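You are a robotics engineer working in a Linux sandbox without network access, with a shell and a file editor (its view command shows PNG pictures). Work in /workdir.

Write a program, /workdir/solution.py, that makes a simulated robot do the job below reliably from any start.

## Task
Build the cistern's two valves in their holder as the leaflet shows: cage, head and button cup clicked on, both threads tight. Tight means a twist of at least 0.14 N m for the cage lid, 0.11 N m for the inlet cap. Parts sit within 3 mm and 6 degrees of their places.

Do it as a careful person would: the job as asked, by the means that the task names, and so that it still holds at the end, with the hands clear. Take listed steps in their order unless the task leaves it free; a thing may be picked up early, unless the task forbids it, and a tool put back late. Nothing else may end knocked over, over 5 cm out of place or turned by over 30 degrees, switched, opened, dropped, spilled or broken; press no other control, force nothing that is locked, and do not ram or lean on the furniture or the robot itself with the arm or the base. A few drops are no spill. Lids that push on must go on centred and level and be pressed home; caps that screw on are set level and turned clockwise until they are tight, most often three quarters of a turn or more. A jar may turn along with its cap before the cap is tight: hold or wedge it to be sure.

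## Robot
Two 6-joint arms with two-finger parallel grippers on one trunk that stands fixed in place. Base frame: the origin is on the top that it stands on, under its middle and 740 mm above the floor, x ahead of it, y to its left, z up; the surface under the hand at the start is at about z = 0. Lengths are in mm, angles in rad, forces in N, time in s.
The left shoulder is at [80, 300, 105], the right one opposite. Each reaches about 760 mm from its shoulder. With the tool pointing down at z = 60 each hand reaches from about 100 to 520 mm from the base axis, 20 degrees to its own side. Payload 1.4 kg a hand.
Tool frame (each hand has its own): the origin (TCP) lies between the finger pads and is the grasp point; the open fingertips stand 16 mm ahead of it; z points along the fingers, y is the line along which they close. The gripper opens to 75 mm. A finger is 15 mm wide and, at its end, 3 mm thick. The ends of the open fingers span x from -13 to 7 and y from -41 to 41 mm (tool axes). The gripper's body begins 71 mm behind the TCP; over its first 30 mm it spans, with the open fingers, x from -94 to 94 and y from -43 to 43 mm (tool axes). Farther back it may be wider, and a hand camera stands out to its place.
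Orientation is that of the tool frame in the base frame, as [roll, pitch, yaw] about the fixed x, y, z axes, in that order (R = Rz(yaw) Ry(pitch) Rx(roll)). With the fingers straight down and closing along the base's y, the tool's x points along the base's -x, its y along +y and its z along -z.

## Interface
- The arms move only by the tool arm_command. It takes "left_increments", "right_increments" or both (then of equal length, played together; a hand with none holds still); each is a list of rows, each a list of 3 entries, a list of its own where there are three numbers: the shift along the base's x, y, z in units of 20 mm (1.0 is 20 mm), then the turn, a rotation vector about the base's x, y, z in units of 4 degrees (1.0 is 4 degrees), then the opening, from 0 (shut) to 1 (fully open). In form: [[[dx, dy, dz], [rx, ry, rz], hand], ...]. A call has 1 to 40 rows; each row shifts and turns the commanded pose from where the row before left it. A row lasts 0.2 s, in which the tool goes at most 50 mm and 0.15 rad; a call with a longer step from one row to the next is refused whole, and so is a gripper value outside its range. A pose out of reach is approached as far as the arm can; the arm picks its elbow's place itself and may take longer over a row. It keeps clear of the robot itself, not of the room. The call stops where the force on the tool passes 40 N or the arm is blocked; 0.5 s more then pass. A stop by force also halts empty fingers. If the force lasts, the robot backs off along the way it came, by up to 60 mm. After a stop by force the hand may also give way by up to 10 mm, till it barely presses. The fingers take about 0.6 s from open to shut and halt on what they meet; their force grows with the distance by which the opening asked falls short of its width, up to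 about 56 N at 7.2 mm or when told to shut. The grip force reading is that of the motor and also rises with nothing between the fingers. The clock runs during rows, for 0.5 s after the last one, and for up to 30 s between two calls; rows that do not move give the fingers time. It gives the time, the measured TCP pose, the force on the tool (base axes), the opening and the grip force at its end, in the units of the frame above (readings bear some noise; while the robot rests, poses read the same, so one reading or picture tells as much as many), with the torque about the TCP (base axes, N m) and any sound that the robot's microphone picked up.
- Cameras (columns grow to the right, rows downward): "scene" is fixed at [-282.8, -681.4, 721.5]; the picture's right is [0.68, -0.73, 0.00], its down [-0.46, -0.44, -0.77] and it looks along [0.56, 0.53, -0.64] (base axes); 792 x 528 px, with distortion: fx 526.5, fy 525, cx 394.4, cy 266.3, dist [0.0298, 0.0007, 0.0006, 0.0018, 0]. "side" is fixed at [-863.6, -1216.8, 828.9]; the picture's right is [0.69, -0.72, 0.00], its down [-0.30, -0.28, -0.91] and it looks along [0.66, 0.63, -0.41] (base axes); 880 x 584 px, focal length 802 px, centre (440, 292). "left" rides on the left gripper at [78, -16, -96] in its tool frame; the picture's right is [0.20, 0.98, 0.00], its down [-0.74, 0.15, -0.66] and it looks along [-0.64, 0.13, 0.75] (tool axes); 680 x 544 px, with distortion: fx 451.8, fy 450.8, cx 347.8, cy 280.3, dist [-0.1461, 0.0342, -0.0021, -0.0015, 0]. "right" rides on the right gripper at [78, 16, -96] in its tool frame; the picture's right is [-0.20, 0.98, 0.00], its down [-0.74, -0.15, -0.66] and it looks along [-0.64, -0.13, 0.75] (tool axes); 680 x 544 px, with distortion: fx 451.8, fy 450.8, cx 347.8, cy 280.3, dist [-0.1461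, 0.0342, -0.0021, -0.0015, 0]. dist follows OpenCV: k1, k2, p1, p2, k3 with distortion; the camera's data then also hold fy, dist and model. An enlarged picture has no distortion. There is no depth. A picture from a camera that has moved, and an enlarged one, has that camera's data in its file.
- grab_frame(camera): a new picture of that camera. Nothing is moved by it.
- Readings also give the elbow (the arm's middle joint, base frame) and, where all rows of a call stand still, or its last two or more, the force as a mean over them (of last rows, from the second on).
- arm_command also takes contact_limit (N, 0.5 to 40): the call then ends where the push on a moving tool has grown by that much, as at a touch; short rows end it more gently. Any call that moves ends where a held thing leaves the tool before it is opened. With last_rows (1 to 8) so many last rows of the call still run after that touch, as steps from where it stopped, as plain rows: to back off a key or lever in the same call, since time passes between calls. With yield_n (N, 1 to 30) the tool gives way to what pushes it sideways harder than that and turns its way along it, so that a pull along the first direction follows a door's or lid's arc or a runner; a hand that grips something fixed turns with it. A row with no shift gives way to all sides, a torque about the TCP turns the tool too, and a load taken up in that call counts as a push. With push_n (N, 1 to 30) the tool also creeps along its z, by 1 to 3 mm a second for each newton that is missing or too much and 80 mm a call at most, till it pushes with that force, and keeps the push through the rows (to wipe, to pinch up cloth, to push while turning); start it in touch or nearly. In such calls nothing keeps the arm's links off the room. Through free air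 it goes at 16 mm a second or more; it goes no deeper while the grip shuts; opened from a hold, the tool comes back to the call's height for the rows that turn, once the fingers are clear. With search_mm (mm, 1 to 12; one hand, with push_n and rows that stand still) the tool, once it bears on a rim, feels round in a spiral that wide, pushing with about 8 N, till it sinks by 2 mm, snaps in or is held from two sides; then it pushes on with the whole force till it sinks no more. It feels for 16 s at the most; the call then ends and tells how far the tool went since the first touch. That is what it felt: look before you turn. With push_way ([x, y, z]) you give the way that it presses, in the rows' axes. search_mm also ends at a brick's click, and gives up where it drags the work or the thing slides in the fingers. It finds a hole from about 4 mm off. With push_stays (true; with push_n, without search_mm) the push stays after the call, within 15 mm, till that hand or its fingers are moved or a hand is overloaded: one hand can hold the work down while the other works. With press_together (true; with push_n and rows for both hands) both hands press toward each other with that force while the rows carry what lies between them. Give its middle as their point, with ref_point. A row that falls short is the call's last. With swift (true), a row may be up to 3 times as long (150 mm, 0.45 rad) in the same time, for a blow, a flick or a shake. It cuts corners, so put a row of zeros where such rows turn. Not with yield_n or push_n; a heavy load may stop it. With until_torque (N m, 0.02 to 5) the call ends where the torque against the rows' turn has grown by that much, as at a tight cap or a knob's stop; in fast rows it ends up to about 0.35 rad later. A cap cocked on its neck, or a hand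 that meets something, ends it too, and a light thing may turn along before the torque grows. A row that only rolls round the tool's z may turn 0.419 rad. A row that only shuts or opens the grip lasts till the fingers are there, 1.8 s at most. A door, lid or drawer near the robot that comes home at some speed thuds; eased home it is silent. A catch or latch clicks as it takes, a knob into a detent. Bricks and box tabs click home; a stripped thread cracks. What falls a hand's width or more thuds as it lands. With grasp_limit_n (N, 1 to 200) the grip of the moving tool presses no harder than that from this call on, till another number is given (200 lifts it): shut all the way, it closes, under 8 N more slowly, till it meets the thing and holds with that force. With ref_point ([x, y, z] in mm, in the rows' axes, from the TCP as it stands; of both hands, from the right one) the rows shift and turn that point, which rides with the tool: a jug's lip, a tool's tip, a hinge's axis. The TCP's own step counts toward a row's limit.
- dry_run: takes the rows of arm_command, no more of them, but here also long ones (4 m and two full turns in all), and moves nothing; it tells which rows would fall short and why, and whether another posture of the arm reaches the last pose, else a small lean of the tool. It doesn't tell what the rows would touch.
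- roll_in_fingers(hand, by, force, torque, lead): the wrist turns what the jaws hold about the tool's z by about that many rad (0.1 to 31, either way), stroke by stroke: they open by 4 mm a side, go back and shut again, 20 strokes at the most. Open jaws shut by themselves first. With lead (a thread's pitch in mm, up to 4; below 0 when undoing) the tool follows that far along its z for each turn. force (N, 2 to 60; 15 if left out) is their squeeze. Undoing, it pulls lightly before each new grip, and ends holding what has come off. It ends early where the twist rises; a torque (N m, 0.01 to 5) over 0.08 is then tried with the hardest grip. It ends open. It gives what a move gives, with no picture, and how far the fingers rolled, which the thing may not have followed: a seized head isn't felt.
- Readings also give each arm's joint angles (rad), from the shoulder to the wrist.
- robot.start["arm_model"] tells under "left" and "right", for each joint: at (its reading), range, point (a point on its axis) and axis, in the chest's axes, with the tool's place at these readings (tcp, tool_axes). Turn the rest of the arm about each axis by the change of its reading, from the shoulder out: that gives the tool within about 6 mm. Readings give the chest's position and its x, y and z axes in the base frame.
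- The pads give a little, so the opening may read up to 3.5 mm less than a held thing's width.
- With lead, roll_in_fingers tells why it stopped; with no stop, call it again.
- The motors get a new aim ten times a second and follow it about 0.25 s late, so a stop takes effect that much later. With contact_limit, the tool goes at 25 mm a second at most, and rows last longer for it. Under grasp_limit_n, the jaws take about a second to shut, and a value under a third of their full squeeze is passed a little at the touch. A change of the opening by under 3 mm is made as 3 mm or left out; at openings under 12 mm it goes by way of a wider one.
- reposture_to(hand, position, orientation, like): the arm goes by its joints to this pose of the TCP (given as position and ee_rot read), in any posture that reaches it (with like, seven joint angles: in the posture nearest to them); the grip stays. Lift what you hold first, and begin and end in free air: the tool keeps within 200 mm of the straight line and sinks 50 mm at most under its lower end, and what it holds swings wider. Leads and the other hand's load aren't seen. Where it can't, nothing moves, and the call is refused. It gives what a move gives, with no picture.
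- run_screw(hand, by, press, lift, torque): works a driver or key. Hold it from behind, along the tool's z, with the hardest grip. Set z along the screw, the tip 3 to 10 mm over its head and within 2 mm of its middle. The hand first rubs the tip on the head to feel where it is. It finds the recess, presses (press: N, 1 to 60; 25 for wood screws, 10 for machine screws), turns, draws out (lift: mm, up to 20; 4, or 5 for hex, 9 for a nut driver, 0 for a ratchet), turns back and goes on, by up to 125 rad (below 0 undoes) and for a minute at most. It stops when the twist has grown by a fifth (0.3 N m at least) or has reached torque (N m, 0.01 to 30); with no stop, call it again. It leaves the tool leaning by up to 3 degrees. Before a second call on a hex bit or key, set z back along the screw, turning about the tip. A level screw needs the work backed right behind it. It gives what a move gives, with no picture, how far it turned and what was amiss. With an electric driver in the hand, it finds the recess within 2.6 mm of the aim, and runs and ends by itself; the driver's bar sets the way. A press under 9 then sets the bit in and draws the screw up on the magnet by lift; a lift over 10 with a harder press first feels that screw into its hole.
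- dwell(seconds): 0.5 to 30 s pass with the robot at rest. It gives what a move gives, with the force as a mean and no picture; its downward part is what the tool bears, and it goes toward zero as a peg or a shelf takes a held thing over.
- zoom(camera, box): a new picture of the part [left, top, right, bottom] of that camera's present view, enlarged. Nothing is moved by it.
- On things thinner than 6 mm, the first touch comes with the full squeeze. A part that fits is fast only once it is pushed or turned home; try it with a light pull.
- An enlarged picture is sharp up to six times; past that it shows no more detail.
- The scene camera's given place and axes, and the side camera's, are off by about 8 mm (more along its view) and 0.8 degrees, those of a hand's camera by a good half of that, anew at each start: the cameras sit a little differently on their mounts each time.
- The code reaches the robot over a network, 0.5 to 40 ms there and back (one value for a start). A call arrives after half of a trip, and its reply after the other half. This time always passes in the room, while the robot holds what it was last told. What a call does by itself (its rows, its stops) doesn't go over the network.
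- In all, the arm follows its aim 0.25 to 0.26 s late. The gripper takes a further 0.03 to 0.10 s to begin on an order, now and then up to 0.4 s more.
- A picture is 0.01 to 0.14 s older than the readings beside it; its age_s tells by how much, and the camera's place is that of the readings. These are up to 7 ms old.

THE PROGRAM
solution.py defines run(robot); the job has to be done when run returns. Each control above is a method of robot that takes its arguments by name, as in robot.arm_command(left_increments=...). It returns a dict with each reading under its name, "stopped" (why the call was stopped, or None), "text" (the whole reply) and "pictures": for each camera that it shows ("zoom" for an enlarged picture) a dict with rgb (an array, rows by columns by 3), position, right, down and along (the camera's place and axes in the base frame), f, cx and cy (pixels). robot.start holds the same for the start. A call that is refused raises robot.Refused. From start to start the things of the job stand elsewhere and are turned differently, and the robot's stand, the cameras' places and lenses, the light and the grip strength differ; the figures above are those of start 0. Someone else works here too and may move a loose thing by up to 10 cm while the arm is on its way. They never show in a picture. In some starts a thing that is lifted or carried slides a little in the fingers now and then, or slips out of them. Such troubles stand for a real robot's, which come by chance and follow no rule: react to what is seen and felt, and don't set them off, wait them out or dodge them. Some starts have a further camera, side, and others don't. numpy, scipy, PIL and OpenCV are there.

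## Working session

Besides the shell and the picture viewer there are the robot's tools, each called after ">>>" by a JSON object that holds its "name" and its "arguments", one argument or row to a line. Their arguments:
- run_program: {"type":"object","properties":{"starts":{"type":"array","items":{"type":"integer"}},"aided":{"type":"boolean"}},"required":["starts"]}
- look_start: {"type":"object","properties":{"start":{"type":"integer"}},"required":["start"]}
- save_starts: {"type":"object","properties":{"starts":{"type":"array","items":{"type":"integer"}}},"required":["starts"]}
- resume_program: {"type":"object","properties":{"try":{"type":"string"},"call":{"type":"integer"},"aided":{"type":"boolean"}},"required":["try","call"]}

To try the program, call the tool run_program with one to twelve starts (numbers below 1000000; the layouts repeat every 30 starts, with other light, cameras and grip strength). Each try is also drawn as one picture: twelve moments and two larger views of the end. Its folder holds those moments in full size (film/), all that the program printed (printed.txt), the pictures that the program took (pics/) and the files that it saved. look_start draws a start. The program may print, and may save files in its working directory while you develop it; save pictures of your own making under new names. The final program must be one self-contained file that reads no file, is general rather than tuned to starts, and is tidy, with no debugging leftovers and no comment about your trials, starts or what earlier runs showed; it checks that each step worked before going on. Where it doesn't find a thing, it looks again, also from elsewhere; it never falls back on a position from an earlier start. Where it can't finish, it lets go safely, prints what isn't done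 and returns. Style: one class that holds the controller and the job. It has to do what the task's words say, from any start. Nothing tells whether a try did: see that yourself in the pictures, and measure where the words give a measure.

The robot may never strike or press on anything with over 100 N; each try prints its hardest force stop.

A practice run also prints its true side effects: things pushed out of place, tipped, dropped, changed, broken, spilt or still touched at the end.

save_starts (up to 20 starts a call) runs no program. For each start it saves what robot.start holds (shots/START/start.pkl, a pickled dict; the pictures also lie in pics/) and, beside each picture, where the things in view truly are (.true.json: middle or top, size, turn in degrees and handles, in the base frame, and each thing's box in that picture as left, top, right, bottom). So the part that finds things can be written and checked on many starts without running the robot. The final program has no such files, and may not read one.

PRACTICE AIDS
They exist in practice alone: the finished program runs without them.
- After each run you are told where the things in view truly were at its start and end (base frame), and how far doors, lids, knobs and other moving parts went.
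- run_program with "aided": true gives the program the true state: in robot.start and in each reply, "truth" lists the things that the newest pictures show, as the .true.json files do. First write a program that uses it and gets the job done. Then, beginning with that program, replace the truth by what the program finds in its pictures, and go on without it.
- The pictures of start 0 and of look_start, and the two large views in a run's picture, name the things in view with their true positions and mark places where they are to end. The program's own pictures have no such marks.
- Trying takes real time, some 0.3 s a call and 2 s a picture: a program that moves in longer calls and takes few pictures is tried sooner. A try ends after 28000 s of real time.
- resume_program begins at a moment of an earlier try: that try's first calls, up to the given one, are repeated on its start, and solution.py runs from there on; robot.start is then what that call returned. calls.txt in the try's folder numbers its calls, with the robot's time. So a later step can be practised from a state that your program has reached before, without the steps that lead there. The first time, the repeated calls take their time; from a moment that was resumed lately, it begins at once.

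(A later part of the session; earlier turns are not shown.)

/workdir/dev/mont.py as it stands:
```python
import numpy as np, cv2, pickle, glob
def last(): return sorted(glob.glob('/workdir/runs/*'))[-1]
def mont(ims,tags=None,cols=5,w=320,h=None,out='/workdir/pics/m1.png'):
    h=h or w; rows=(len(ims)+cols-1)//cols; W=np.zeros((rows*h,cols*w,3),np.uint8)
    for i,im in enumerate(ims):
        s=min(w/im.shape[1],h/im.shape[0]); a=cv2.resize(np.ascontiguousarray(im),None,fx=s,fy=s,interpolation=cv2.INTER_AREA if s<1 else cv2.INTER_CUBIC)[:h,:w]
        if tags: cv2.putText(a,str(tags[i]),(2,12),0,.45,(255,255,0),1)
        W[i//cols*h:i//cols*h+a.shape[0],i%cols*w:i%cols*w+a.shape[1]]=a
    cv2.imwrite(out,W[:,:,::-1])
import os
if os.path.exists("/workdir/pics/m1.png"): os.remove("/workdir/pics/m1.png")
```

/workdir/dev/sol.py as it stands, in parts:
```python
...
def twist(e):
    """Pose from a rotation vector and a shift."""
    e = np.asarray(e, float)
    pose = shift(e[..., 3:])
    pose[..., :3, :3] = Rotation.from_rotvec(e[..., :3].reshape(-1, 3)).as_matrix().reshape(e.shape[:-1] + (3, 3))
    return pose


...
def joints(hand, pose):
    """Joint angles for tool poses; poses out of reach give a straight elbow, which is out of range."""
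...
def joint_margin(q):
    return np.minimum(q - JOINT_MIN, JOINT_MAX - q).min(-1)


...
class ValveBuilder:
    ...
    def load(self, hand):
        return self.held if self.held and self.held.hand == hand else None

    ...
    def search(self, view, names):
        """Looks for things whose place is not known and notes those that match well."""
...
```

>>> {"name": "run_program", "arguments": {
  "starts": [6,10,15,17,18,22,23,5,14]
}}

```text
start 6: the program ran to its end; ended at 138 s after 111 calls; force stops 0; side effects: none; picture: runs/050_start6/film.png
truly, at the start (base frame, mm): large gasket middle [330.0, 480.0, 6.0], turned 112.0 degrees; valve seat middle [534.0, 245.0, 77.0], turned 81.0 degrees; flush seal middle [130.0, 218.0, 8.0], turned -158.0 degrees; lift tube middle [671.0, 151.0, 43.0], turned 159.0 degrees; flush float middle [410.0, 228.0, 18.0], turned 144.0 degrees; full flush ring middle [362.0, 301.0, 11.0], turned -142.0 degrees; half flush stud middle [241.0, 379.0, 16.0], turned 28.0 degrees; small gasket middle [311.0, 245.0, 5.0], turned 3.0 degrees; inlet riser middle [131.0, 1.0, 16.0], turned -130.0 degrees; height ring middle [292.0, 114.0, 7.0], turned 110.0 degrees; inlet float middle [469.0, -13.0, 24.0], turned 138.0 degrees; inlet diaphragm middle [396.0, -129.0, 14.0], turned -73.0 degrees; valve cage middle [825.0, 255.0, 28.0], turned -28.0 degrees; cage lid middle [631.0, 353.0, 14.0], turned -67.0 degrees; button cup middle [710.0, 421.0, 14.0], turned 80.0 degrees; inlet head middle [245.0, -254.0, 19.0], turned 57.0 degrees
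truly, at the end (base frame, mm): large gasket middle [449.0, 109.0, 46.0], turned 85.0 degrees; valve seat middle [448.0, 110.0, 95.0], turned 47.0 degrees; flush seal middle [130.0, 218.0, 8.0], turned -158.0 degrees; lift tube middle [671.0, 151.0, 43.0], turned 159.0 degrees; flush float middle [410.0, 228.0, 18.0], turned 144.0 degrees; full flush ring middle [362.0, 301.0, 11.0], turned -142.0 degrees; half flush stud middle [241.0, 379.0, 16.0], turned 28.0 degrees; small gasket middle [311.0, 245.0, 5.0], turned 3.0 degrees; inlet riser middle [131.0, 1.0, 16.0], turned -130.0 degrees; height ring middle [292.0, 114.0, 7.0], turned 110.0 degrees; inlet float middle [469.0, -13.0, 24.0], turned 138.0 degrees; inlet diaphragm middle [396.0, -129.0, 14.0], turned -73.0 degrees; valve cage middle [825.0, 255.0, 28.0], turned -28.0 degrees; cage lid middle [631.0, 353.0, 14.0], turned -67.0 degrees; button cup middle [710.0, 421.0, 14.0], turned 80.0 degrees; inlet head middle [245.0, -254.0, 19.0], turned 57.0 degrees
Stop('the arm cannot get there')

start 10: the program ran to its end; ended at 186 s after 155 calls; force stops 0; side effects: cv seal is still touched; picture: runs/050_start10/film.png
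truly, at the start (base frame, mm): large gasket middle [147.0, 129.0, 6.0], turned 34.0 degrees; valve seat middle [482.0, 266.0, 77.0], turned 121.0 degrees; flush seal middle [302.0, 327.0, 8.0], turned 100.0 degrees; lift tube middle [287.0, 263.0, 43.0], turned 11.0 degrees; flush float middle [301.0, 188.0, 18.0], turned 120.0 degrees; full flush ring middle [118.0, 455.0, 11.0], turned 59.0 degrees; half flush stud middle [208.0, 323.0, 16.0], turned 50.0 degrees; small gasket middle [541.0, -228.0, 5.0], turned 130.0 degrees; inlet riser middle [386.0, -314.0, 16.0], turned 15.0 degrees; height ring middle [253.0, -169.0, 7.0], turned -162.0 degrees; inlet float middle [257.0, -76.0, 24.0], turned -84.0 degrees; inlet diaphragm middle [197.0, -187.0, 14.0], turned -120.0 degrees; valve cage middle [439.0, 384.0, 60.0], turned -104.0 degrees; cage lid middle [489.0, 476.0, 14.0], turned 167.0 degrees; button cup middle [301.0, 483.0, 14.0], turned 52.0 degrees; inlet head middle [476.0, -14.0, 19.0], turned -73.0 degrees
truly, at the end (base frame, mm): large gasket middle [390.0, 146.0, 46.0], turned 158.0 degrees; valve seat middle [390.0, 145.0, 95.0], turned 89.0 degrees; flush seal middle [389.0, 145.0, 84.0], turned 69.0 degrees; lift tube middle [287.0, 263.0, 43.0], turned 11.0 degrees; flush float middle [301.0, 188.0, 18.0], turned 120.0 degrees; full flush ring middle [118.0, 455.0, 11.0], turned 59.0 degrees; half flush stud middle [208.0, 323.0, 16.0], turned 50.0 degrees; small gasket middle [541.0, -228.0, 5.0], turned 130.0 degrees; inlet riser middle [386.0, -314.0, 16.0], turned 15.0 degrees; height ring middle [253.0, -169.0, 7.0], turned -162.0 degrees; inlet float middle [257.0, -76.0, 24.0], turned -84.0 degrees; inlet diaphragm middle [197.0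, -187.0, 14.0], turned -120.0 degrees; valve cage middle [439.0, 384.0, 60.0], turned -104.0 degrees; cage lid middle [489.0, 476.0, 14.0], turned 167.0 degrees; button cup middle [301.0, 483.0, 14.0], turned 52.0 degrees; inlet head middle [476.0, -14.0, 19.0], turned -73.0 degrees

start 15: the program ran to its end; ended at 204 s after 161 calls; force stops 0; side effects: cv seal is still touched; picture: runs/050_start15/film.png
truly, at the start (base frame, mm): large gasket middle [211.0, -236.0, 6.0], turned 123.0 degrees; valve seat middle [295.0, 66.0, 77.0], turned -155.0 degrees; flush seal middle [332.0, -568.0, 8.0], turned 155.0 degrees; lift tube middle [474.0, -14.0, 43.0], turned 93.0 degrees; flush float middle [153.0, 19.0, 18.0], turned -89.0 degrees; full flush ring middle [260.0, -32.0, 11.0], turned -22.0 degrees; half flush stud middle [486.0, -153.0, 16.0], turned 15.0 degrees; small gasket middle [150.0, -148.0, 5.0], turned 29.0 degrees; inlet riser middle [253.0, -590.0, 16.0], turned 174.0 degrees; height ring middle [54.0, -558.0, 7.0], turned 133.0 degrees; inlet float middle [476.0, -311.0, 24.0], turned 1.0 degrees; inlet diaphragm middle [317.0, -305.0, 14.0], turned -83.0 degrees; valve cage middle [411.0, 194.0, 28.0], turned 5.0 degrees; cage lid middle [494.0, 109.0, 14.0], turned -170.0 degrees; button cup middle [40.0, -108.0, 14.0], turned 101.0 degrees; inlet head middle [120.0, -437.0, 19.0], turned 109.0 degrees
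truly, at the end (base frame, mm): large gasket middle [389.0, -255.0, 46.0], turned 43.0 degrees; valve seat middle [390.0, -255.0, 95.0], turned 180.0 degrees; flush seal middle [390.0, -255.0, 87.0], turned -160.0 degrees; lift tube middle [474.0, -14.0, 43.0], turned 93.0 degrees; flush float middle [153.0, 19.0, 18.0], turned -89.0 degrees; full flush ring middle [260.0, -32.0, 11.0], turned -22.0 degrees; half flush stud middle [486.0, -153.0, 16.0], turned 15.0 degrees; small gasket middle [150.0, -148.0, 5.0], turned 29.0 degrees; inlet riser middle [253.0, -590.0, 16.0], turned 174.0 degrees; height ring middle [54.0, -558.0, 7.0], turned 133.0 degrees; inlet float middle [476.0, -311.0, 24.0], turned 1.0 degrees; inlet diaphragm middle [317.0, -305.0, 14.0], turned -83.0 degrees; valve cage middle [411.0, 194.0, 28.0], turned 5.0 degrees; cage lid middle [494.0, 109.0, 14.0], turned -170.0 degrees; button cup middle [40.0, -108.0, 14.0], turned 101.0 degrees; inlet head middle [120.0, -437.0, 19.0], turned 109.0 degrees

start 17: the program ran to its end; ended at 309 s after 242 calls; force stops 0; side effects: cv seal is still touched; picture: runs/050_start17/film.png
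truly, at the start (base frame, mm): large gasket middle [309.0, 146.0, 6.0], turned 163.0 degrees; valve seat middle [251.0, -29.0, 77.0], turned 99.0 degrees; flush seal middle [503.0, -177.0, 8.0], turned 105.0 degrees; lift tube middle [132.0, 215.0, 43.0], turned -93.0 degrees; flush float middle [259.0, -104.0, 18.0], turned -97.0 degrees; full flush ring middle [387.0, 264.0, 11.0], turned -125.0 degrees; half flush stud middle [377.0, 359.0, 16.0], turned 112.0 degrees; small gasket middle [510.0, -19.0, 5.0], turned -124.0 degrees; inlet riser middle [369.0, -536.0, 16.0], turned 78.0 degrees; height ring middle [500.0, -255.0, 7.0], turned 69.0 degrees; inlet float middle [290.0, -309.0, 24.0], turned -145.0 degrees; inlet diaphragm middle [173.0, -86.0, 14.0], turned 140.0 degrees; valve cage middle [502.0, 215.0, 28.0], turned 89.0 degrees; cage lid middle [278.0, 336.0, 14.0], turned -170.0 degrees; button cup middle [157.0, 297.0, 14.0], turned -23.0 degrees; inlet head middle [175.0, -199.0, 19.0], turned -180.0 degrees
truly, at the end (base frame, mm): large gasket middle [389.0, -55.0, 46.0], turned 105.0 degrees; valve seat middle [390.0, -55.0, 95.0], turned 90.0 degrees; flush seal middle [389.0, -54.0, 90.0], turned 107.0 degrees; lift tube middle [132.0, 215.0, 43.0], turned -93.0 degrees; flush float middle [259.0, -104.0, 18.0], turned -97.0 degrees; full flush ring middle [387.0, 264.0, 11.0], turned -125.0 degrees; half flush stud middle [377.0, 359.0, 16.0], turned 112.0 degrees; small gasket middle [510.0, -19.0, 5.0], turned -124.0 degrees; inlet riser middle [369.0, -536.0, 16.0], turned 78.0 degrees; height ring middle [500.0, -255.0, 7.0], turned 69.0 degrees; inlet float middle [290.0, -309.0, 24.0], turned -145.0 degrees; inlet diaphragm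 middle [173.0, -86.0, 14.0], turned 140.0 degrees; valve cage middle [502.0, 215.0, 28.0], turned 89.0 degrees; cage lid middle [278.0, 336.0, 14.0], turned -170.0 degrees; button cup middle [157.0, 297.0, 14.0], turned -23.0 degrees; inlet head middle [175.0, -199.0, 19.0], turned -180.0 degrees

start 18: the program ran to its end; ended at 168 s after 132 calls; force stops 0; side effects: none; picture: runs/050_start18/film.png
truly, at the start (base frame, mm): large gasket middle [258.0, -71.0, 6.0], turned 53.0 degrees; valve seat middle [336.0, 341.0, 83.0], turned -83.0 degrees; flush seal middle [477.0, 155.0, 8.0], turned 141.0 degrees; lift tube middle [282.0, 36.0, 43.0], turned 139.0 degrees; flush float middle [160.0, 507.0, 18.0], turned -104.0 degrees; full flush ring middle [631.0, 360.0, 11.0], turned 140.0 degrees; half flush stud middle [285.0, 408.0, 16.0], turned -99.0 degrees; small gasket middle [146.0, 100.0, 5.0], turned -138.0 degrees; inlet riser middle [465.0, -296.0, 16.0], turned 167.0 degrees; height ring middle [494.0, 10.0, 7.0], turned -20.0 degrees; inlet float middle [144.0, -4.0, 24.0], turned 36.0 degrees; inlet diaphragm middle [92.0, -92.0, 14.0], turned -53.0 degrees; valve cage middle [380.0, 580.0, 28.0], turned 122.0 degrees; cage lid middle [165.0, 184.0, 14.0], turned 20.0 degrees; button cup middle [216.0, 393.0, 14.0], turned -50.0 degrees; inlet head middle [276.0, -190.0, 19.0], turned 166.0 degrees
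truly, at the end (base frame, mm): large gasket middle [390.0, 145.0, 46.0], turned 142.0 degrees; valve seat middle [389.0, 146.0, 95.0], turned -90.0 degrees; flush seal middle [477.0, 150.0, 8.0], turned 146.0 degrees; lift tube middle [282.0, 36.0, 43.0], turned 139.0 degrees; flush float middle [160.0, 507.0, 18.0], turned -104.0 degrees; full flush ring middle [631.0, 360.0, 11.0], turned 140.0 degrees; half flush stud middle [285.0, 408.0, 16.0], turned -99.0 degrees; small gasket middle [146.0, 100.0, 5.0], turned -138.0 degrees; inlet riser middle [465.0, -296.0, 16.0], turned 167.0 degrees; height ring middle [494.0, 10.0, 7.0], turned -20.0 degrees; inlet float middle [144.0, -4.0, 24.0], turned 36.0 degrees; inlet diaphragm middle [92.0, -92.0, 14.0], turned -53.0 degrees; valve cage middle [380.0, 580.0, 28.0], turned 122.0 degrees; cage lid middle [165.0, 184.0, 14.0], turned 20.0 degrees; button cup middle [216.0, 393.0, 14.0], turned -50.0 degrees; inlet head middle [276.0, -190.0, 19.0], turned 166.0 degrees
Setback('the fingers missed it')

start 22: the program ran to its end; ended at 278 s after 196 calls; force stops 0; side effects: none; picture: runs/050_start22/film.png
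truly, at the start (base frame, mm): large gasket middle [184.0, 105.0, 6.0], turned 58.0 degrees; valve seat middle [539.0, 203.0, 41.0], turned 78.0 degrees; flush seal middle [332.0, 283.0, 8.0], turned 71.0 degrees; lift tube middle [259.0, 0.0, 43.0], turned -16.0 degrees; flush float middle [391.0, 442.0, 18.0], turned -72.0 degrees; full flush ring middle [207.0, 445.0, 11.0], turned 158.0 degrees; half flush stud middle [312.0, 521.0, 16.0], turned 119.0 degrees; small gasket middle [290.0, 372.0, 5.0], turned -73.0 degrees; inlet riser middle [500.0, -79.0, 16.0], turned -16.0 degrees; height ring middle [151.0, -25.0, 7.0], turned -47.0 degrees; inlet float middle [263.0, -78.0, 24.0], turned 50.0 degrees; inlet diaphragm middle [429.0, -276.0, 14.0], turned -95.0 degrees; valve cage middle [531.0, 345.0, 28.0], turned -143.0 degrees; cage lid middle [276.0, 127.0, 14.0], turned -114.0 degrees; button cup middle [517.0, 464.0, 14.0], turned 151.0 degrees; inlet head middle [468.0, 114.0, 19.0], turned -170.0 degrees
truly, at the end (base frame, mm): large gasket middle [391.0, 145.0, 46.0], turned 40.0 degrees; valve seat middle [390.0, 145.0, 95.0], turned 90.0 degrees; flush seal middle [390.0, 144.0, 165.0], turned 56.0 degrees; lift tube middle [259.0, 0.0, 43.0], turned -16.0 degrees; flush float middle [391.0, 442.0, 18.0], turned -72.0 degrees; full flush ring middle [207.0, 445.0, 11.0], turned 158.0 degrees; half flush stud middle [312.0, 521.0, 16.0], turned 119.0 degrees; small gasket middle [290.0, 372.0, 5.0], turned -73.0 degrees; inlet riser middle [500.0, -79.0, 16.0], turned -16.0 degrees; height ring middle [151.0, -25.0, 7.0], turned -47.0 degrees; inlet float middle [263.0, -78.0, 24.0], turned 50.0 degrees; inlet diaphragm middle [429.0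, -276.0, 14.0], turned -95.0 degrees; valve cage middle [531.0, 345.0, 28.0], turned -143.0 degrees; cage lid middle [276.0, 127.0, 14.0], turned -114.0 degrees; button cup middle [517.0, 464.0, 14.0], turned 151.0 degrees; inlet head middle [468.0, 114.0, 19.0], turned -170.0 degrees
Stop('the arm cannot get there')

start 23: the program ran to its end; ended at 198 s after 160 calls; force stops 0; side effects: cv seal is still touched; picture: runs/050_start23/film.png
truly, at the start (base frame, mm): large gasket middle [81.0, -163.0, 6.0], turned -98.0 degrees; valve seat middle [311.0, 132.0, 77.0], turned 18.0 degrees; flush seal middle [236.0, -278.0, 8.0], turned 81.0 degrees; lift tube middle [229.0, 43.0, 43.0], turned -110.0 degrees; flush float middle [430.0, 233.0, 18.0], turned -125.0 degrees; full flush ring middle [389.0, 150.0, 11.0], turned 18.0 degrees; half flush stud middle [332.0, 213.0, 16.0], turned 144.0 degrees; small gasket middle [342.0, -556.0, 5.0], turned 90.0 degrees; inlet riser middle [415.0, -422.0, 30.0], turned -57.0 degrees; height ring middle [237.0, -404.0, 7.0], turned -117.0 degrees; inlet float middle [129.0, -467.0, 24.0], turned 62.0 degrees; inlet diaphragm middle [152.0, -280.0, 14.0], turned 32.0 degrees; valve cage middle [496.0, 120.0, 28.0], turned -114.0 degrees; cage lid middle [142.0, 49.0, 14.0], turned 115.0 degrees; button cup middle [224.0, -112.0, 14.0], turned -14.0 degrees; inlet head middle [286.0, -492.0, 19.0], turned 47.0 degrees
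truly, at the end (base frame, mm): large gasket middle [341.0, -105.0, 46.0], turned -81.0 degrees; valve seat middle [340.0, -105.0, 95.0], turned 1.0 degrees; flush seal middle [339.0, -105.0, 86.0], turned 104.0 degrees; lift tube middle [229.0, 43.0, 43.0], turned -110.0 degrees; flush float middle [430.0, 233.0, 18.0], turned -125.0 degrees; full flush ring middle [389.0, 150.0, 11.0], turned 18.0 degrees; half flush stud middle [332.0, 213.0, 16.0], turned 144.0 degrees; small gasket middle [342.0, -556.0, 5.0], turned 90.0 degrees; inlet riser middle [415.0, -422.0, 30.0], turned -57.0 degrees; height ring middle [237.0, -404.0, 7.0], turned -117.0 degrees; inlet float middle [129.0, -467.0, 24.0], turned 62.0 degrees; inlet diaphragm middle [152.0, -280.0, 14.0], turned 32.0 degrees; valve cage middle [496.0, 120.0, 28.0], turned -114.0 degrees; cage lid middle [142.0, 49.0, 14.0], turned 115.0 degrees; button cup middle [224.0, -112.0, 14.0], turned -14.0 degrees; inlet head middle [286.0, -492.0, 19.0], turned 47.0 degrees

start 5: the program ran to its end; ended at 202 s after 172 calls; force stops 0; side effects: cv seal is still touched; picture: runs/050_start5/film.png
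truly, at the start (base frame, mm): large gasket middle [127.0, 203.0, 6.0], turned 131.0 degrees; valve seat middle [458.0, 235.0, 77.0], turned 177.0 degrees; flush seal middle [246.0, 305.0, 8.0], turned -21.0 degrees; lift tube middle [420.0, 408.0, 43.0], turned 17.0 degrees; flush float middle [156.0, 390.0, 18.0], turned 114.0 degrees; full flush ring middle [331.0, 406.0, 11.0], turned 125.0 degrees; half flush stud middle [198.0, 130.0, 16.0], turned -129.0 degrees; small gasket middle [163.0, 58.0, 5.0], turned -1.0 degrees; inlet riser middle [416.0, -321.0, 16.0], turned 84.0 degrees; height ring middle [197.0, -249.0, 7.0], turned 97.0 degrees; inlet float middle [113.0, -115.0, 24.0], turned -32.0 degrees; inlet diaphragm middle [250.0, -45.0, 14.0], turned 94.0 degrees; valve cage middle [335.0, 541.0, 28.0], turned 0.0 degrees; cage lid middle [558.0, 491.0, 14.0], turned 162.0 degrees; button cup middle [590.0, 360.0, 14.0], turned 75.0 degrees; inlet head middle [326.0, -171.0, 19.0], turned -167.0 degrees
truly, at the end (base frame, mm): large gasket middle [389.0, 145.0, 46.0], turned 115.0 degrees; valve seat middle [390.0, 145.0, 95.0], turned -179.0 degrees; flush seal middle [389.0, 146.0, 89.0], turned -46.0 degrees; lift tube middle [420.0, 408.0, 43.0], turned 17.0 degrees; flush float middle [156.0, 390.0, 18.0], turned 114.0 degrees; full flush ring middle [331.0, 406.0, 11.0], turned 125.0 degrees; half flush stud middle [198.0, 130.0, 16.0], turned -129.0 degrees; small gasket middle [163.0, 58.0, 5.0], turned -1.0 degrees; inlet riser middle [416.0, -321.0, 16.0], turned 84.0 degrees; height ring middle [197.0, -249.0, 7.0], turned 97.0 degrees; inlet float middle [113.0, -115.0, 24.0], turned -32.0 degrees; inlet diaphragm middle [250.0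, -45.0, 14.0], turned 94.0 degrees; valve cage middle [335.0, 541.0, 28.0], turned 0.0 degrees; cage lid middle [558.0, 491.0, 14.0], turned 162.0 degrees; button cup middle [590.0, 360.0, 14.0], turned 75.0 degrees; inlet head middle [326.0, -171.0, 19.0], turned -167.0 degrees

start 14: the program ran to its end; ended at 262 s after 214 calls; force stops 0; side effects: cv seal is still touched; picture: runs/050_start14/film.png
truly, at the start (base frame, mm): large gasket middle [548.0, -14.0, 6.0], turned -39.0 degrees; valve seat middle [481.0, -241.0, 77.0], turned 93.0 degrees; flush seal middle [267.0, -328.0, 8.0], turned -52.0 degrees; lift tube middle [281.0, -184.0, 43.0], turned 0.0 degrees; flush float middle [359.0, 27.0, 18.0], turned 92.0 degrees; full flush ring middle [194.0, 8.0, 11.0], turned 152.0 degrees; half flush stud middle [511.0, -147.0, 16.0], turned -84.0 degrees; small gasket middle [143.0, -385.0, 5.0], turned -35.0 degrees; inlet riser middle [289.0, -485.0, 16.0], turned 28.0 degrees; height ring middle [104.0, -453.0, 7.0], turned -130.0 degrees; inlet float middle [108.0, -620.0, 24.0], turned -3.0 degrees; inlet diaphragm middle [456.0, -619.0, 14.0], turned 41.0 degrees; valve cage middle [375.0, 183.0, 28.0], turned 80.0 degrees; cage lid middle [201.0, -169.0, 14.0], turned -13.0 degrees; button cup middle [170.0, -267.0, 14.0], turned -139.0 degrees; inlet head middle [267.0, -256.0, 19.0], turned -13.0 degrees
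truly, at the end (base frame, mm): large gasket middle [391.0, -255.0, 46.0], turned -61.0 degrees; valve seat middle [390.0, -255.0, 95.0], turned 90.0 degrees; flush seal middle [390.0, -255.0, 86.0], turned -45.0 degrees; lift tube middle [281.0, -184.0, 43.0], turned 0.0 degrees; flush float middle [359.0, 27.0, 18.0], turned 92.0 degrees; full flush ring middle [194.0, 8.0, 11.0], turned 152.0 degrees; half flush stud middle [511.0, -147.0, 16.0], turned -84.0 degrees; small gasket middle [143.0, -385.0, 5.0], turned -35.0 degrees; inlet riser middle [289.0, -485.0, 16.0], turned 28.0 degrees; height ring middle [104.0, -453.0, 7.0], turned -130.0 degrees; inlet float middle [108.0, -620.0, 24.0], turned -3.0 degrees; inlet diaphragm middle [456.0, -619.0, 14.0], turned 41.0 degrees; valve cage middle [375.0, 183.0, 28.0], turned 80.0 degrees; cage lid middle [201.0, -169.0, 14.0], turned -13.0 degrees; button cup middle [170.0, -267.0, 14.0], turned -139.0 degrees; inlet head middle [267.0, -256.0, 19.0], turned -13.0 degrees
```

```bash
cd /workdir/dev; cat > seal2.py <<'EOF'
import sys,glob,re
for d in sorted(g for r in sys.argv[1:] for g in glob.glob('/workdir/runs/%s*'%r)):
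    t=open(d+'/out.txt').read(); t=t.split('CHECKPOINT valve seat')[-1]; o=[]
    for l in t.split('\n')[1:]:
        l=l.partition(' ')[2]
        if m:=re.search(r'(start|lower) (\S+) \[(.*)\] (\S+)',l): x=list(map(float,m[3].split())); o.append('%.0f:%.0f'%(float(m[2]),x[2]))
        elif m:=re.search(r'held.*dg (.*) off (\S+) (\S+) (\S+) (\S+)',l): o.append('(%s %s,%s,%s)'%m.groups()[1:]) if float(m[5])<115 else 0
        elif l.startswith(('plan','DRY',' held')): pass
        else: o.append(re.sub(' +',' ',l)[:90])
    print(d[-11:],*o)
EOF
python seal2.py 050
```

```text
050_start10 gripped 16.70 18.60 11.80 VARIANT 20 cost 2.6 left h12 t45 open 43 rest None (0.2d 1.8,-1.0,105.8) (0.2d 1.1,-0.6,105.8) (0.2d 1.2,-0.7,106.2) at tip [ -0. 0.5 100.2] 16.90 opened [-0.1 -0.4 98.4] 23.80 (4.0d 0.6,-0.9,98.6) regrip [-0.9 -1.3 98.5] 17.50 (4.4d 0.6,-0.7,98.5) 4:96 3:94 5:92 7:88 8:78 7:70 RESULT True (0.5d 0.4,-0.6,71.4) 6:71 10:66 8:55 7:49 RESULT 40 True 6:49 10:43 7:32 7:29 RESULT 20 True 6:28 10:25 8:16 8:7 RESULT 8 True (0.9d -0.7,-0.0,7.5) 
050_start14 gripped 14.60 18.60 7.70 VARIANT 40 cost 3.3 right h12 t45 open 43 rest None (0.1d 1.2,-0.2,105.8) (0.1d 1.3,-0.1,105.9) (0.1d 1.0,-0.2,106.0) at tip [ 0.6 -0. 100.6] 14.60 opened [-0. 0.6 98.6] 23.50 (1.3d -0.0,-0.4,99.3) regrip [ -0.5 0.5 100. ] 15.70 (1.3d 0.2,0.1,99.2) 4:98 3:97 7:96 11:93 10:92 14:91 18:85 15:74 14:68 RESULT True (0.2d -0.5,0.4,70.3) 6:70 10:69 14:68 18:61 15:48 RESULT 40 True 6:49 10:48 14:47 18:40 15:28 RESULT 20 True 6:29 10:28 14:27 18:22 16:11 14:7 RESULT 8 True (0.1d -0.7,-0.1,9.6) 
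050_start15 gripped 15.60 18.60 14.20 VARIANT 8 cost 2.2 right h12 t45 open 43 rest None (0.3d -1.0,0.8,106.2) (0.5d -0.9,-0.1,105.6) at tip [-0.3 0.5 99.5] 15.60 opened [-0.2 -0.7 98. ] 23.80 (0.3d -0.8,-0.7,99.2) regrip [-0.9 -0.2 98.4] 18.00 (0.5d -0.9,-0.6,98.8) 4:98 8:96 7:91 7:83 8:70 RESULT True (0.8d 0.6,-0.0,71.5) 6:70 10:67 8:60 8:47 RESULT 40 True 6:47 10:44 8:35 8:28 RESULT 20 True 6:29 10:26 9:18 8:8 RESULT 8 True (0.9d -0.2,0.3,9.6) 
050_start17 gripped 14.00 18.60 9.60 VARIANT 20 cost 3.5 right h12 t45 open 43 rest None (0.1d 0.5,0.7,106.4) at tip [ 0.6 0.9 100.5] 14.00 opened [-0.1 0.3 98. ] 24.00 (6.3d 0.0,1.0,98.8) regrip [-0.8 -0.5 98.5] 15.20 (6.5d -0.1,0.9,98.7) 4:97 8:93 6:92 10:91 14:89 13:88 17:82 13:75 16:66 RESULT True (4.2d -0.6,-0.6,70.4) 6:69 10:68 9:67 13:66 17:56 12:51 14:47 RESULT 40 True 6:49 10:48 14:46 13:43 14:34 14:29 RESULT 20 True 6:30 10:29 14:28 13:25 14:17 14:10 RESULT 8 True (0.9d -0.9,0.5,13.3) 
050_start18 gripped 23.20 18.60 9.90 forget flush seal False Setback('the fingers missed it') 
050_start22 gripped 16.90 18.60 12.10 VARIANT 8 cost 2.4 left h12 t45 open 43 rest None (0.3d 0.5,-0.3,105.5) at tip [ 0.3 0.5 100.4] 16.90 opened [ 0.4 0.2 98. ] 23.90 (0.3d 0.3,-0.8,98.5) regrip [ 0.3 0.1 98.6] 18.20 (0.5d 0.4,-0.8,98.5) 4:97 3:96 7:95 6:92 8:90 10:87 11:86 15:83 13:83 17:82 21:77 19:75 22:74 26:73 RESULT True (7.8d 0.2,0.2,87.6) TEXT left hand out of reach, approached as far as the arm can: row 1 (row 1: the arm can't Stop('the arm cannot get there') 
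050_start23 gripped 15.40 18.60 13.20 VARIANT 20 cost 3.4 right h12 t45 open 43 rest None (0.2d -1.2,0.9,105.4) (0.7d -0.8,0.7,105.3) at tip [ 1.2 0.2 99.8] 15.40 opened [ 0.2 -0.4 98.5] 23.30 (0.2d 0.5,0.2,99.2) regrip [ 0.9 -0.4 98.9] 16.30 (0.5d 0.4,-0.2,99.1) 4:97 3:95 5:93 9:91 8:90 12:83 9:75 10:67 RESULT True (0.7d -0.1,0.3,69.1) 6:67 10:67 14:59 10:47 RESULT 40 True 6:48 10:46 9:41 9:33 10:29 RESULT 20 True 6:30 10:28 14:20 10:7 RESULT 8 True (0.8d -0.6,-0.4,8.9) 
/050_start5 gripped 14.70 18.60 9.00 VARIANT 8 cost 3.1 left h12 t45 open 43 rest None (0.2d -0.8,1.1,107.0) (0.3d -0.5,0.6,106.6) at tip [-0.1 -0.3 99.7] 14.50 opened [ 0.3 0. 97.7] 23.50 (2.5d -0.1,0.4,98.8) regrip [-0.1 -0.5 97.3] 16.10 (1.7d 0.2,0.7,98.5) 4:95 3:93 5:90 6:85 7:77 8:68 RESULT True (1.0d 1.0,1.3,71.9) 6:68 10:64 8:55 8:48 RESULT 40 True 6:47 10:43 8:33 7:26 RESULT 20 True 6:27 10:22 8:13 7:7 RESULT 8 True (0.0d 0.7,1.5,11.0) 
/050_start6 TEXT right hand out of reach, approached as far as the arm can: row 2 (row 2: the arm woul Stop('the arm cannot get there') 
```

```bash
cd /workdir/dev; export OMP_NUM_THREADS=1; cat > lq.py <<'EOF'
import sys,pickle,glob
from sol import *
np.set_printoptions(precision=2,suppress=True,linewidth=200)
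run=min(glob.glob(f'/workdir/runs/{sys.argv[1]}*'),key=len); a,b=int(sys.argv[2]),int(sys.argv[3])
for l in pickle.load(open(run+'/log.pkl','rb')):
    if a<=l['n']<=b and l['control']=='arm_command':
        r=l['r']; k=l['args']; h='left' if 'left_increments' in k else 'right'; q=np.delete(r[h+'_joint angles'],2)
        P=twist([*Rotation.from_euler('xyz',r[h+'_ee_rot']).as_rotvec(),*r[h+'_position']]); q=joints(h,P)
        print(l['n'],'/'.join(l['where'][-4:-1]),h[0],'q',q,'aim',l['aim'][h],'margin %.3f'%joint_margin(q),'w %.1f'%r[h+'_width'])
EOF
python lq.py 049_start11 100 125; python lq.py 049_start18 728 738;  python lq.py 049_start18 768 783; python lq.py 049_start1 160 170; python - <<'EOF'
import pickle
for l in pickle.load(open('/workdir/runs/049_start6/log.pkl','rb')):
    if l['n'] in (251,): print(l['r']['text'][:900])
EOF
```

```text
100 build_in/pick/settle r q [-1.09 -0.25  2.49  0.62 -0.56 -0.65] aim [-1.09 -0.26  2.5   0.61 -0.56 -0.65] margin 0.562 w 49.8
101 build_in/pick/set_opening r q [-1.09 -0.25  2.5   0.61 -0.56 -0.65] aim [-1.09 -0.26  2.5   0.61 -0.56 -0.65] margin 0.558 w 24.8
102 pick/lift/glide r q [-1.09 -0.32  2.36  0.82 -0.56 -0.65] aim [-1.09 -0.33  2.36  0.82 -0.56 -0.64] margin 0.696 w 24.8
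104 set_on/bring_over/travel r q [-0.51  0.4   1.76  1.38 -1.01  1.15] aim [-0.51  0.4   1.77  1.39 -1.02  1.14] margin 0.150 w 24.8
107 line_up/carry_to/glide r q [-0.49  0.54  1.67  1.49 -0.97  0.97] aim [-0.49  0.54  1.67  1.49 -0.98  0.98] margin 0.044 w 24.8
108 line_up/carry_to/settle r q [-0.49  0.54  1.67  1.49 -0.98  0.98] aim [-0.49  0.53  1.68  1.49 -0.98  0.98] margin 0.043 w 24.8
109 line_up/carry_to/settle r q [-0.49  0.54  1.67  1.49 -0.98  0.98] aim [-0.49  0.53  1.67  1.49 -0.99  0.98] margin 0.045 w 24.8
112 line_up/carry_to/glide r q [-0.49  0.55  1.66  1.5  -0.98  0.96] aim [-0.49  0.55  1.65  1.51 -0.99  0.96] margin 0.031 w 24.8
124 make_way/take_post/travel l q [-0.93  0.14  1.34  1.21 -0.35 -0.26] aim [-0.93  0.14  1.36  1.21 -0.35 -0.28] margin 0.323 w 5.3
125 set_aside/put_down/make_way l q [-0.93  0.14  1.34  1.21 -0.35 -0.26] aim [-0.93  0.14  1.36  1.21 -0.35 -0.28] margin 0.323 w 5.3
730 lower/carry_to/glide r q [ 0.9   0.57  0.94  0.77 -0.21 -0.18] aim [ 0.9   0.55  0.96  0.76 -0.21 -0.18] margin 0.639 w 54.9
731 lower/carry_to/glide r q [ 0.9   0.55  0.97  0.74 -0.21 -0.18] aim [ 0.9   0.54  0.99  0.74 -0.21 -0.18] margin 0.675 w 54.9
732 lower/bear_on/press r q [ 0.9   0.57  0.95  0.78 -0.21 -0.18] aim [ 0.9   0.58  0.98  0.83 -0.2  -0.18] margin 0.651 w 54.9
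733 lower/carry_to/glide r q [ 0.9   0.53  1.03  0.7  -0.21 -0.18] aim [ 0.9   0.53  1.04  0.7  -0.21 -0.18] margin 0.728 w 54.9
734 turn_cap/bear_on/press r q [0.98 0.56 0.97 0.76 0.12 0.15] aim [0.98 0.57 0.99 0.8  0.13 0.16] margin 0.667 w 54.9
735 turn_cap/bear_on/press r q [1.05 0.72 0.67 1.02 0.43 0.53] aim [1.05 0.73 0.7  1.05 0.43 0.53] margin 0.371 w 54.9
736 regrip/bear_on/press r q [1.04 0.73 0.66 1.03 0.43 0.53] aim [1.05 0.71 0.69 1.   0.43 0.53] margin 0.356 w 54.9
737 turn_cap/regrip/set_opening r q [1.05 0.73 0.66 1.03 0.43 0.53] aim [1.05 0.71 0.69 1.   0.43 0.53] margin 0.356 w 66.9
738 turn_cap/regrip/press r q [ 0.87  0.6   0.89  0.82 -0.37 -0.36] aim [ 0.87  0.6   0.9   0.82 -0.37 -0.36] margin 0.595 w 66.9
768 regrip/bear_on/press r q [1.04 0.72 0.67 1.02 0.43 0.52] aim [1.05 0.71 0.69 1.01 0.43 0.52] margin 0.368 w 54.9
769 turn_cap/regrip/set_opening r q [1.04 0.72 0.67 1.01 0.43 0.52] aim [1.05 0.71 0.69 1.01 0.43 0.52] margin 0.373 w 66.9
770 turn_cap/regrip/press r q [ 0.86  0.6   0.89  0.82 -0.38 -0.36] aim [ 0.86  0.6   0.89  0.83 -0.37 -0.36] margin 0.594 w 66.9
771 turn_cap/regrip/set_opening r q [ 0.86  0.61  0.89  0.83 -0.38 -0.36] aim [ 0.86  0.6   0.89  0.83 -0.37 -0.36] margin 0.585 w 55.2
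772 turn_cap/bear_on/press r q [ 0.94  0.55  0.99  0.74 -0.05 -0.02] aim [ 0.94  0.55  1.04  0.77 -0.04 -0.01] margin 0.692 w 55.2
773 turn_cap/bear_on/press r q [1.01 0.61 0.88 0.84 0.28 0.33] aim [1.02 0.62 0.91 0.88 0.28 0.34] margin 0.585 w 55.2
774 turn_cap/bear_on/press r q [1.06 0.84 0.43 1.18 0.5  0.63] aim [1.06 0.84 0.49 1.21 0.49 0.64] margin 0.133 w 55.2
775 regrip/bear_on/press r q [1.06 0.85 0.41 1.19 0.5  0.63] aim [1.06 0.81 0.5  1.15 0.5  0.63] margin 0.109 w 55.2
776 turn_cap/regrip/set_opening r q [1.06 0.83 0.47 1.17 0.5  0.62] aim [1.06 0.81 0.5  1.15 0.5  0.63] margin 0.168 w 67.2
777 turn_cap/regrip/press r q [ 0.86  0.62  0.87  0.84 -0.38 -0.36] aim [ 0.86  0.61  0.88  0.84 -0.37 -0.36] margin 0.566 w 67.2
778 turn_cap/regrip/set_opening r q [ 0.86  0.61  0.87  0.84 -0.38 -0.36] aim [ 0.86  0.61  0.88  0.84 -0.37 -0.36] margin 0.569 w 54.3
779 turn_cap/bear_on/press r q [ 0.94  0.54  1.    0.73 -0.05 -0.01] aim [ 0.94  0.55  1.02  0.78 -0.04 -0.01] margin 0.700 w 54.3
780 turn_cap/bear_on/press r q [1.01 0.6  0.89 0.84 0.27 0.33] aim [1.02 0.63 0.9  0.9  0.28 0.34] margin 0.592 w 54.3
781 turn_cap/bear_on/press r q [1.06 0.85 0.39 1.19 0.49 0.64] aim [1.06 0.85 0.47 1.22 0.49 0.64] margin 0.087 w 54.3
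782 build_in/back_off/glide l q [ 0.46 -0.41  2.03  1.23  1.01 -0.32] aim [ 0.47 -0.41  2.02  1.25  1.01 -0.31] margin 0.303 w 5.6
783 release/let_go/set_opening r q [1.06 0.85 0.44 1.23 0.49 0.64] aim [1.06 0.85 0.47 1.22 0.49 0.64] margin 0.135 w 67.5
160 lower/carry_to/glide r q [-0.72  0.38  1.73  1.38 -1.17 -1.93] aim [-0.72  0.39  1.74  1.38 -1.18 -1.94] margin 0.126 w 24.6
161 lower/carry_to/glide r q [-0.72  0.39  1.75  1.36 -1.17 -1.93] aim [-0.72  0.4   1.76  1.35 -1.18 -1.94] margin 0.124 w 24.6
162 lower/carry_to/glide r q [-0.72  0.39  1.75  1.36 -1.17 -1.93] aim [-0.72  0.4   1.76  1.35 -1.18 -1.94] margin 0.124 w 24.6
163 press_home/bear_on/press r q [-0.72  0.39  1.74  1.37 -1.17 -1.94] aim [-0.72  0.4   1.75  1.35 -1.12 -1.94] margin 0.120 w 24.6
164 press_home/bear_on/press r q [-0.72  0.4   1.74  1.36 -1.16 -1.94] aim [-0.72  0.42  1.77  1.32 -1.06 -1.94] margin 0.119 w 24.6
165 press_home/bear_on/press r q [-0.72  0.39  1.75  1.35 -1.17 -1.93] aim [-0.72  0.4   1.76  1.35 -1.15 -1.94] margin 0.130 w 24.6
166 insert/bear_on/press r q [-0.72  0.39  1.74  1.37 -1.18 -1.93] aim [-0.72  0.39  1.75  1.37 -1.18 -1.94] margin 0.128 w 24.6
167 release/let_go/set_opening r q [-0.72  0.39  1.74  1.36 -1.18 -1.93] aim [-0.72  0.39  1.75  1.37 -1.18 -1.94] margin 0.129 w 37.6
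168 build_in/back_off/glide r q [-0.72  0.38  1.71  1.42 -1.18 -1.94] aim [-0.72  0.37  1.72  1.41 -1.18 -1.93] margin 0.117 w 37.6
169 make_way/take_post/travel l q [-1.28  0.33  1.52  0.13 -0.26 -1.69] aim [-1.29  0.34  1.52  0.13 -0.27 -1.69] margin 0.373 w 4.0
170 build_in/find/make_way l q [-1.28  0.33  1.52  0.13 -0.26 -1.69] aim [-1.29  0.34  1.52  0.13 -0.27 -1.69] margin 0.373 w 4.0
right hand would fall short: row 9 (row 9: the arm would meet the other arm; short by 41.0 mm and 0.0 rad; no clear posture reaches the last pose from here; it does with the tool turned by [0.244, 0.419, 0.209] rad about the base axes)
```

```bash
cd /workdir/dev; export OMP_NUM_THREADS=1; python - <<'EOF'
from mont import *
import glob
fs=[sorted(glob.glob('/workdir/runs/049_start14/v/%04d*.jpg'%n))[0] for n in (719,730,765,769,773,777)]
mont([cv2.imread(f)[:480,:,::-1] for f in fs],[f.split('/')[-1][:-4] for f in fs],3,546,385)
EOF
sed -n '/^def template/,/^def resting/p' ../src/2_shapes.py
```

```text
def template(name, azimuth, polar):
    """Points just inside and just outside a thing's silhouette, for a direction of view given in degrees."""
    model = shape(name)
    sight = apply(turn('z', np.radians(azimuth)) @ turn('y', np.radians(polar)), (0, 0, 1))
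    points, normals, rim = outline(name, model.middle + (350 + model.radius) * sight)
    inside = points[~rim] if model.colour != 'wood' else points[rim] * (.5, .5, 1)
    gap = 5 if model.colour == 'wood' else 2.2
    inside, outside = np.vstack([points[rim] - gap * normals[rim], inside[::3]]), points[rim] + gap * normals[rim]
    if model.colour == 'chrome':            # its sides mirror the table
        inside = inside[inside[:, 2] > model.height - 5]
    return np.array([p[np.linspace(0, len(p) - 1, 32).astype(int)] for p in (inside, outside)]).reshape(-1, 3)


def resting(name, tilt):
```

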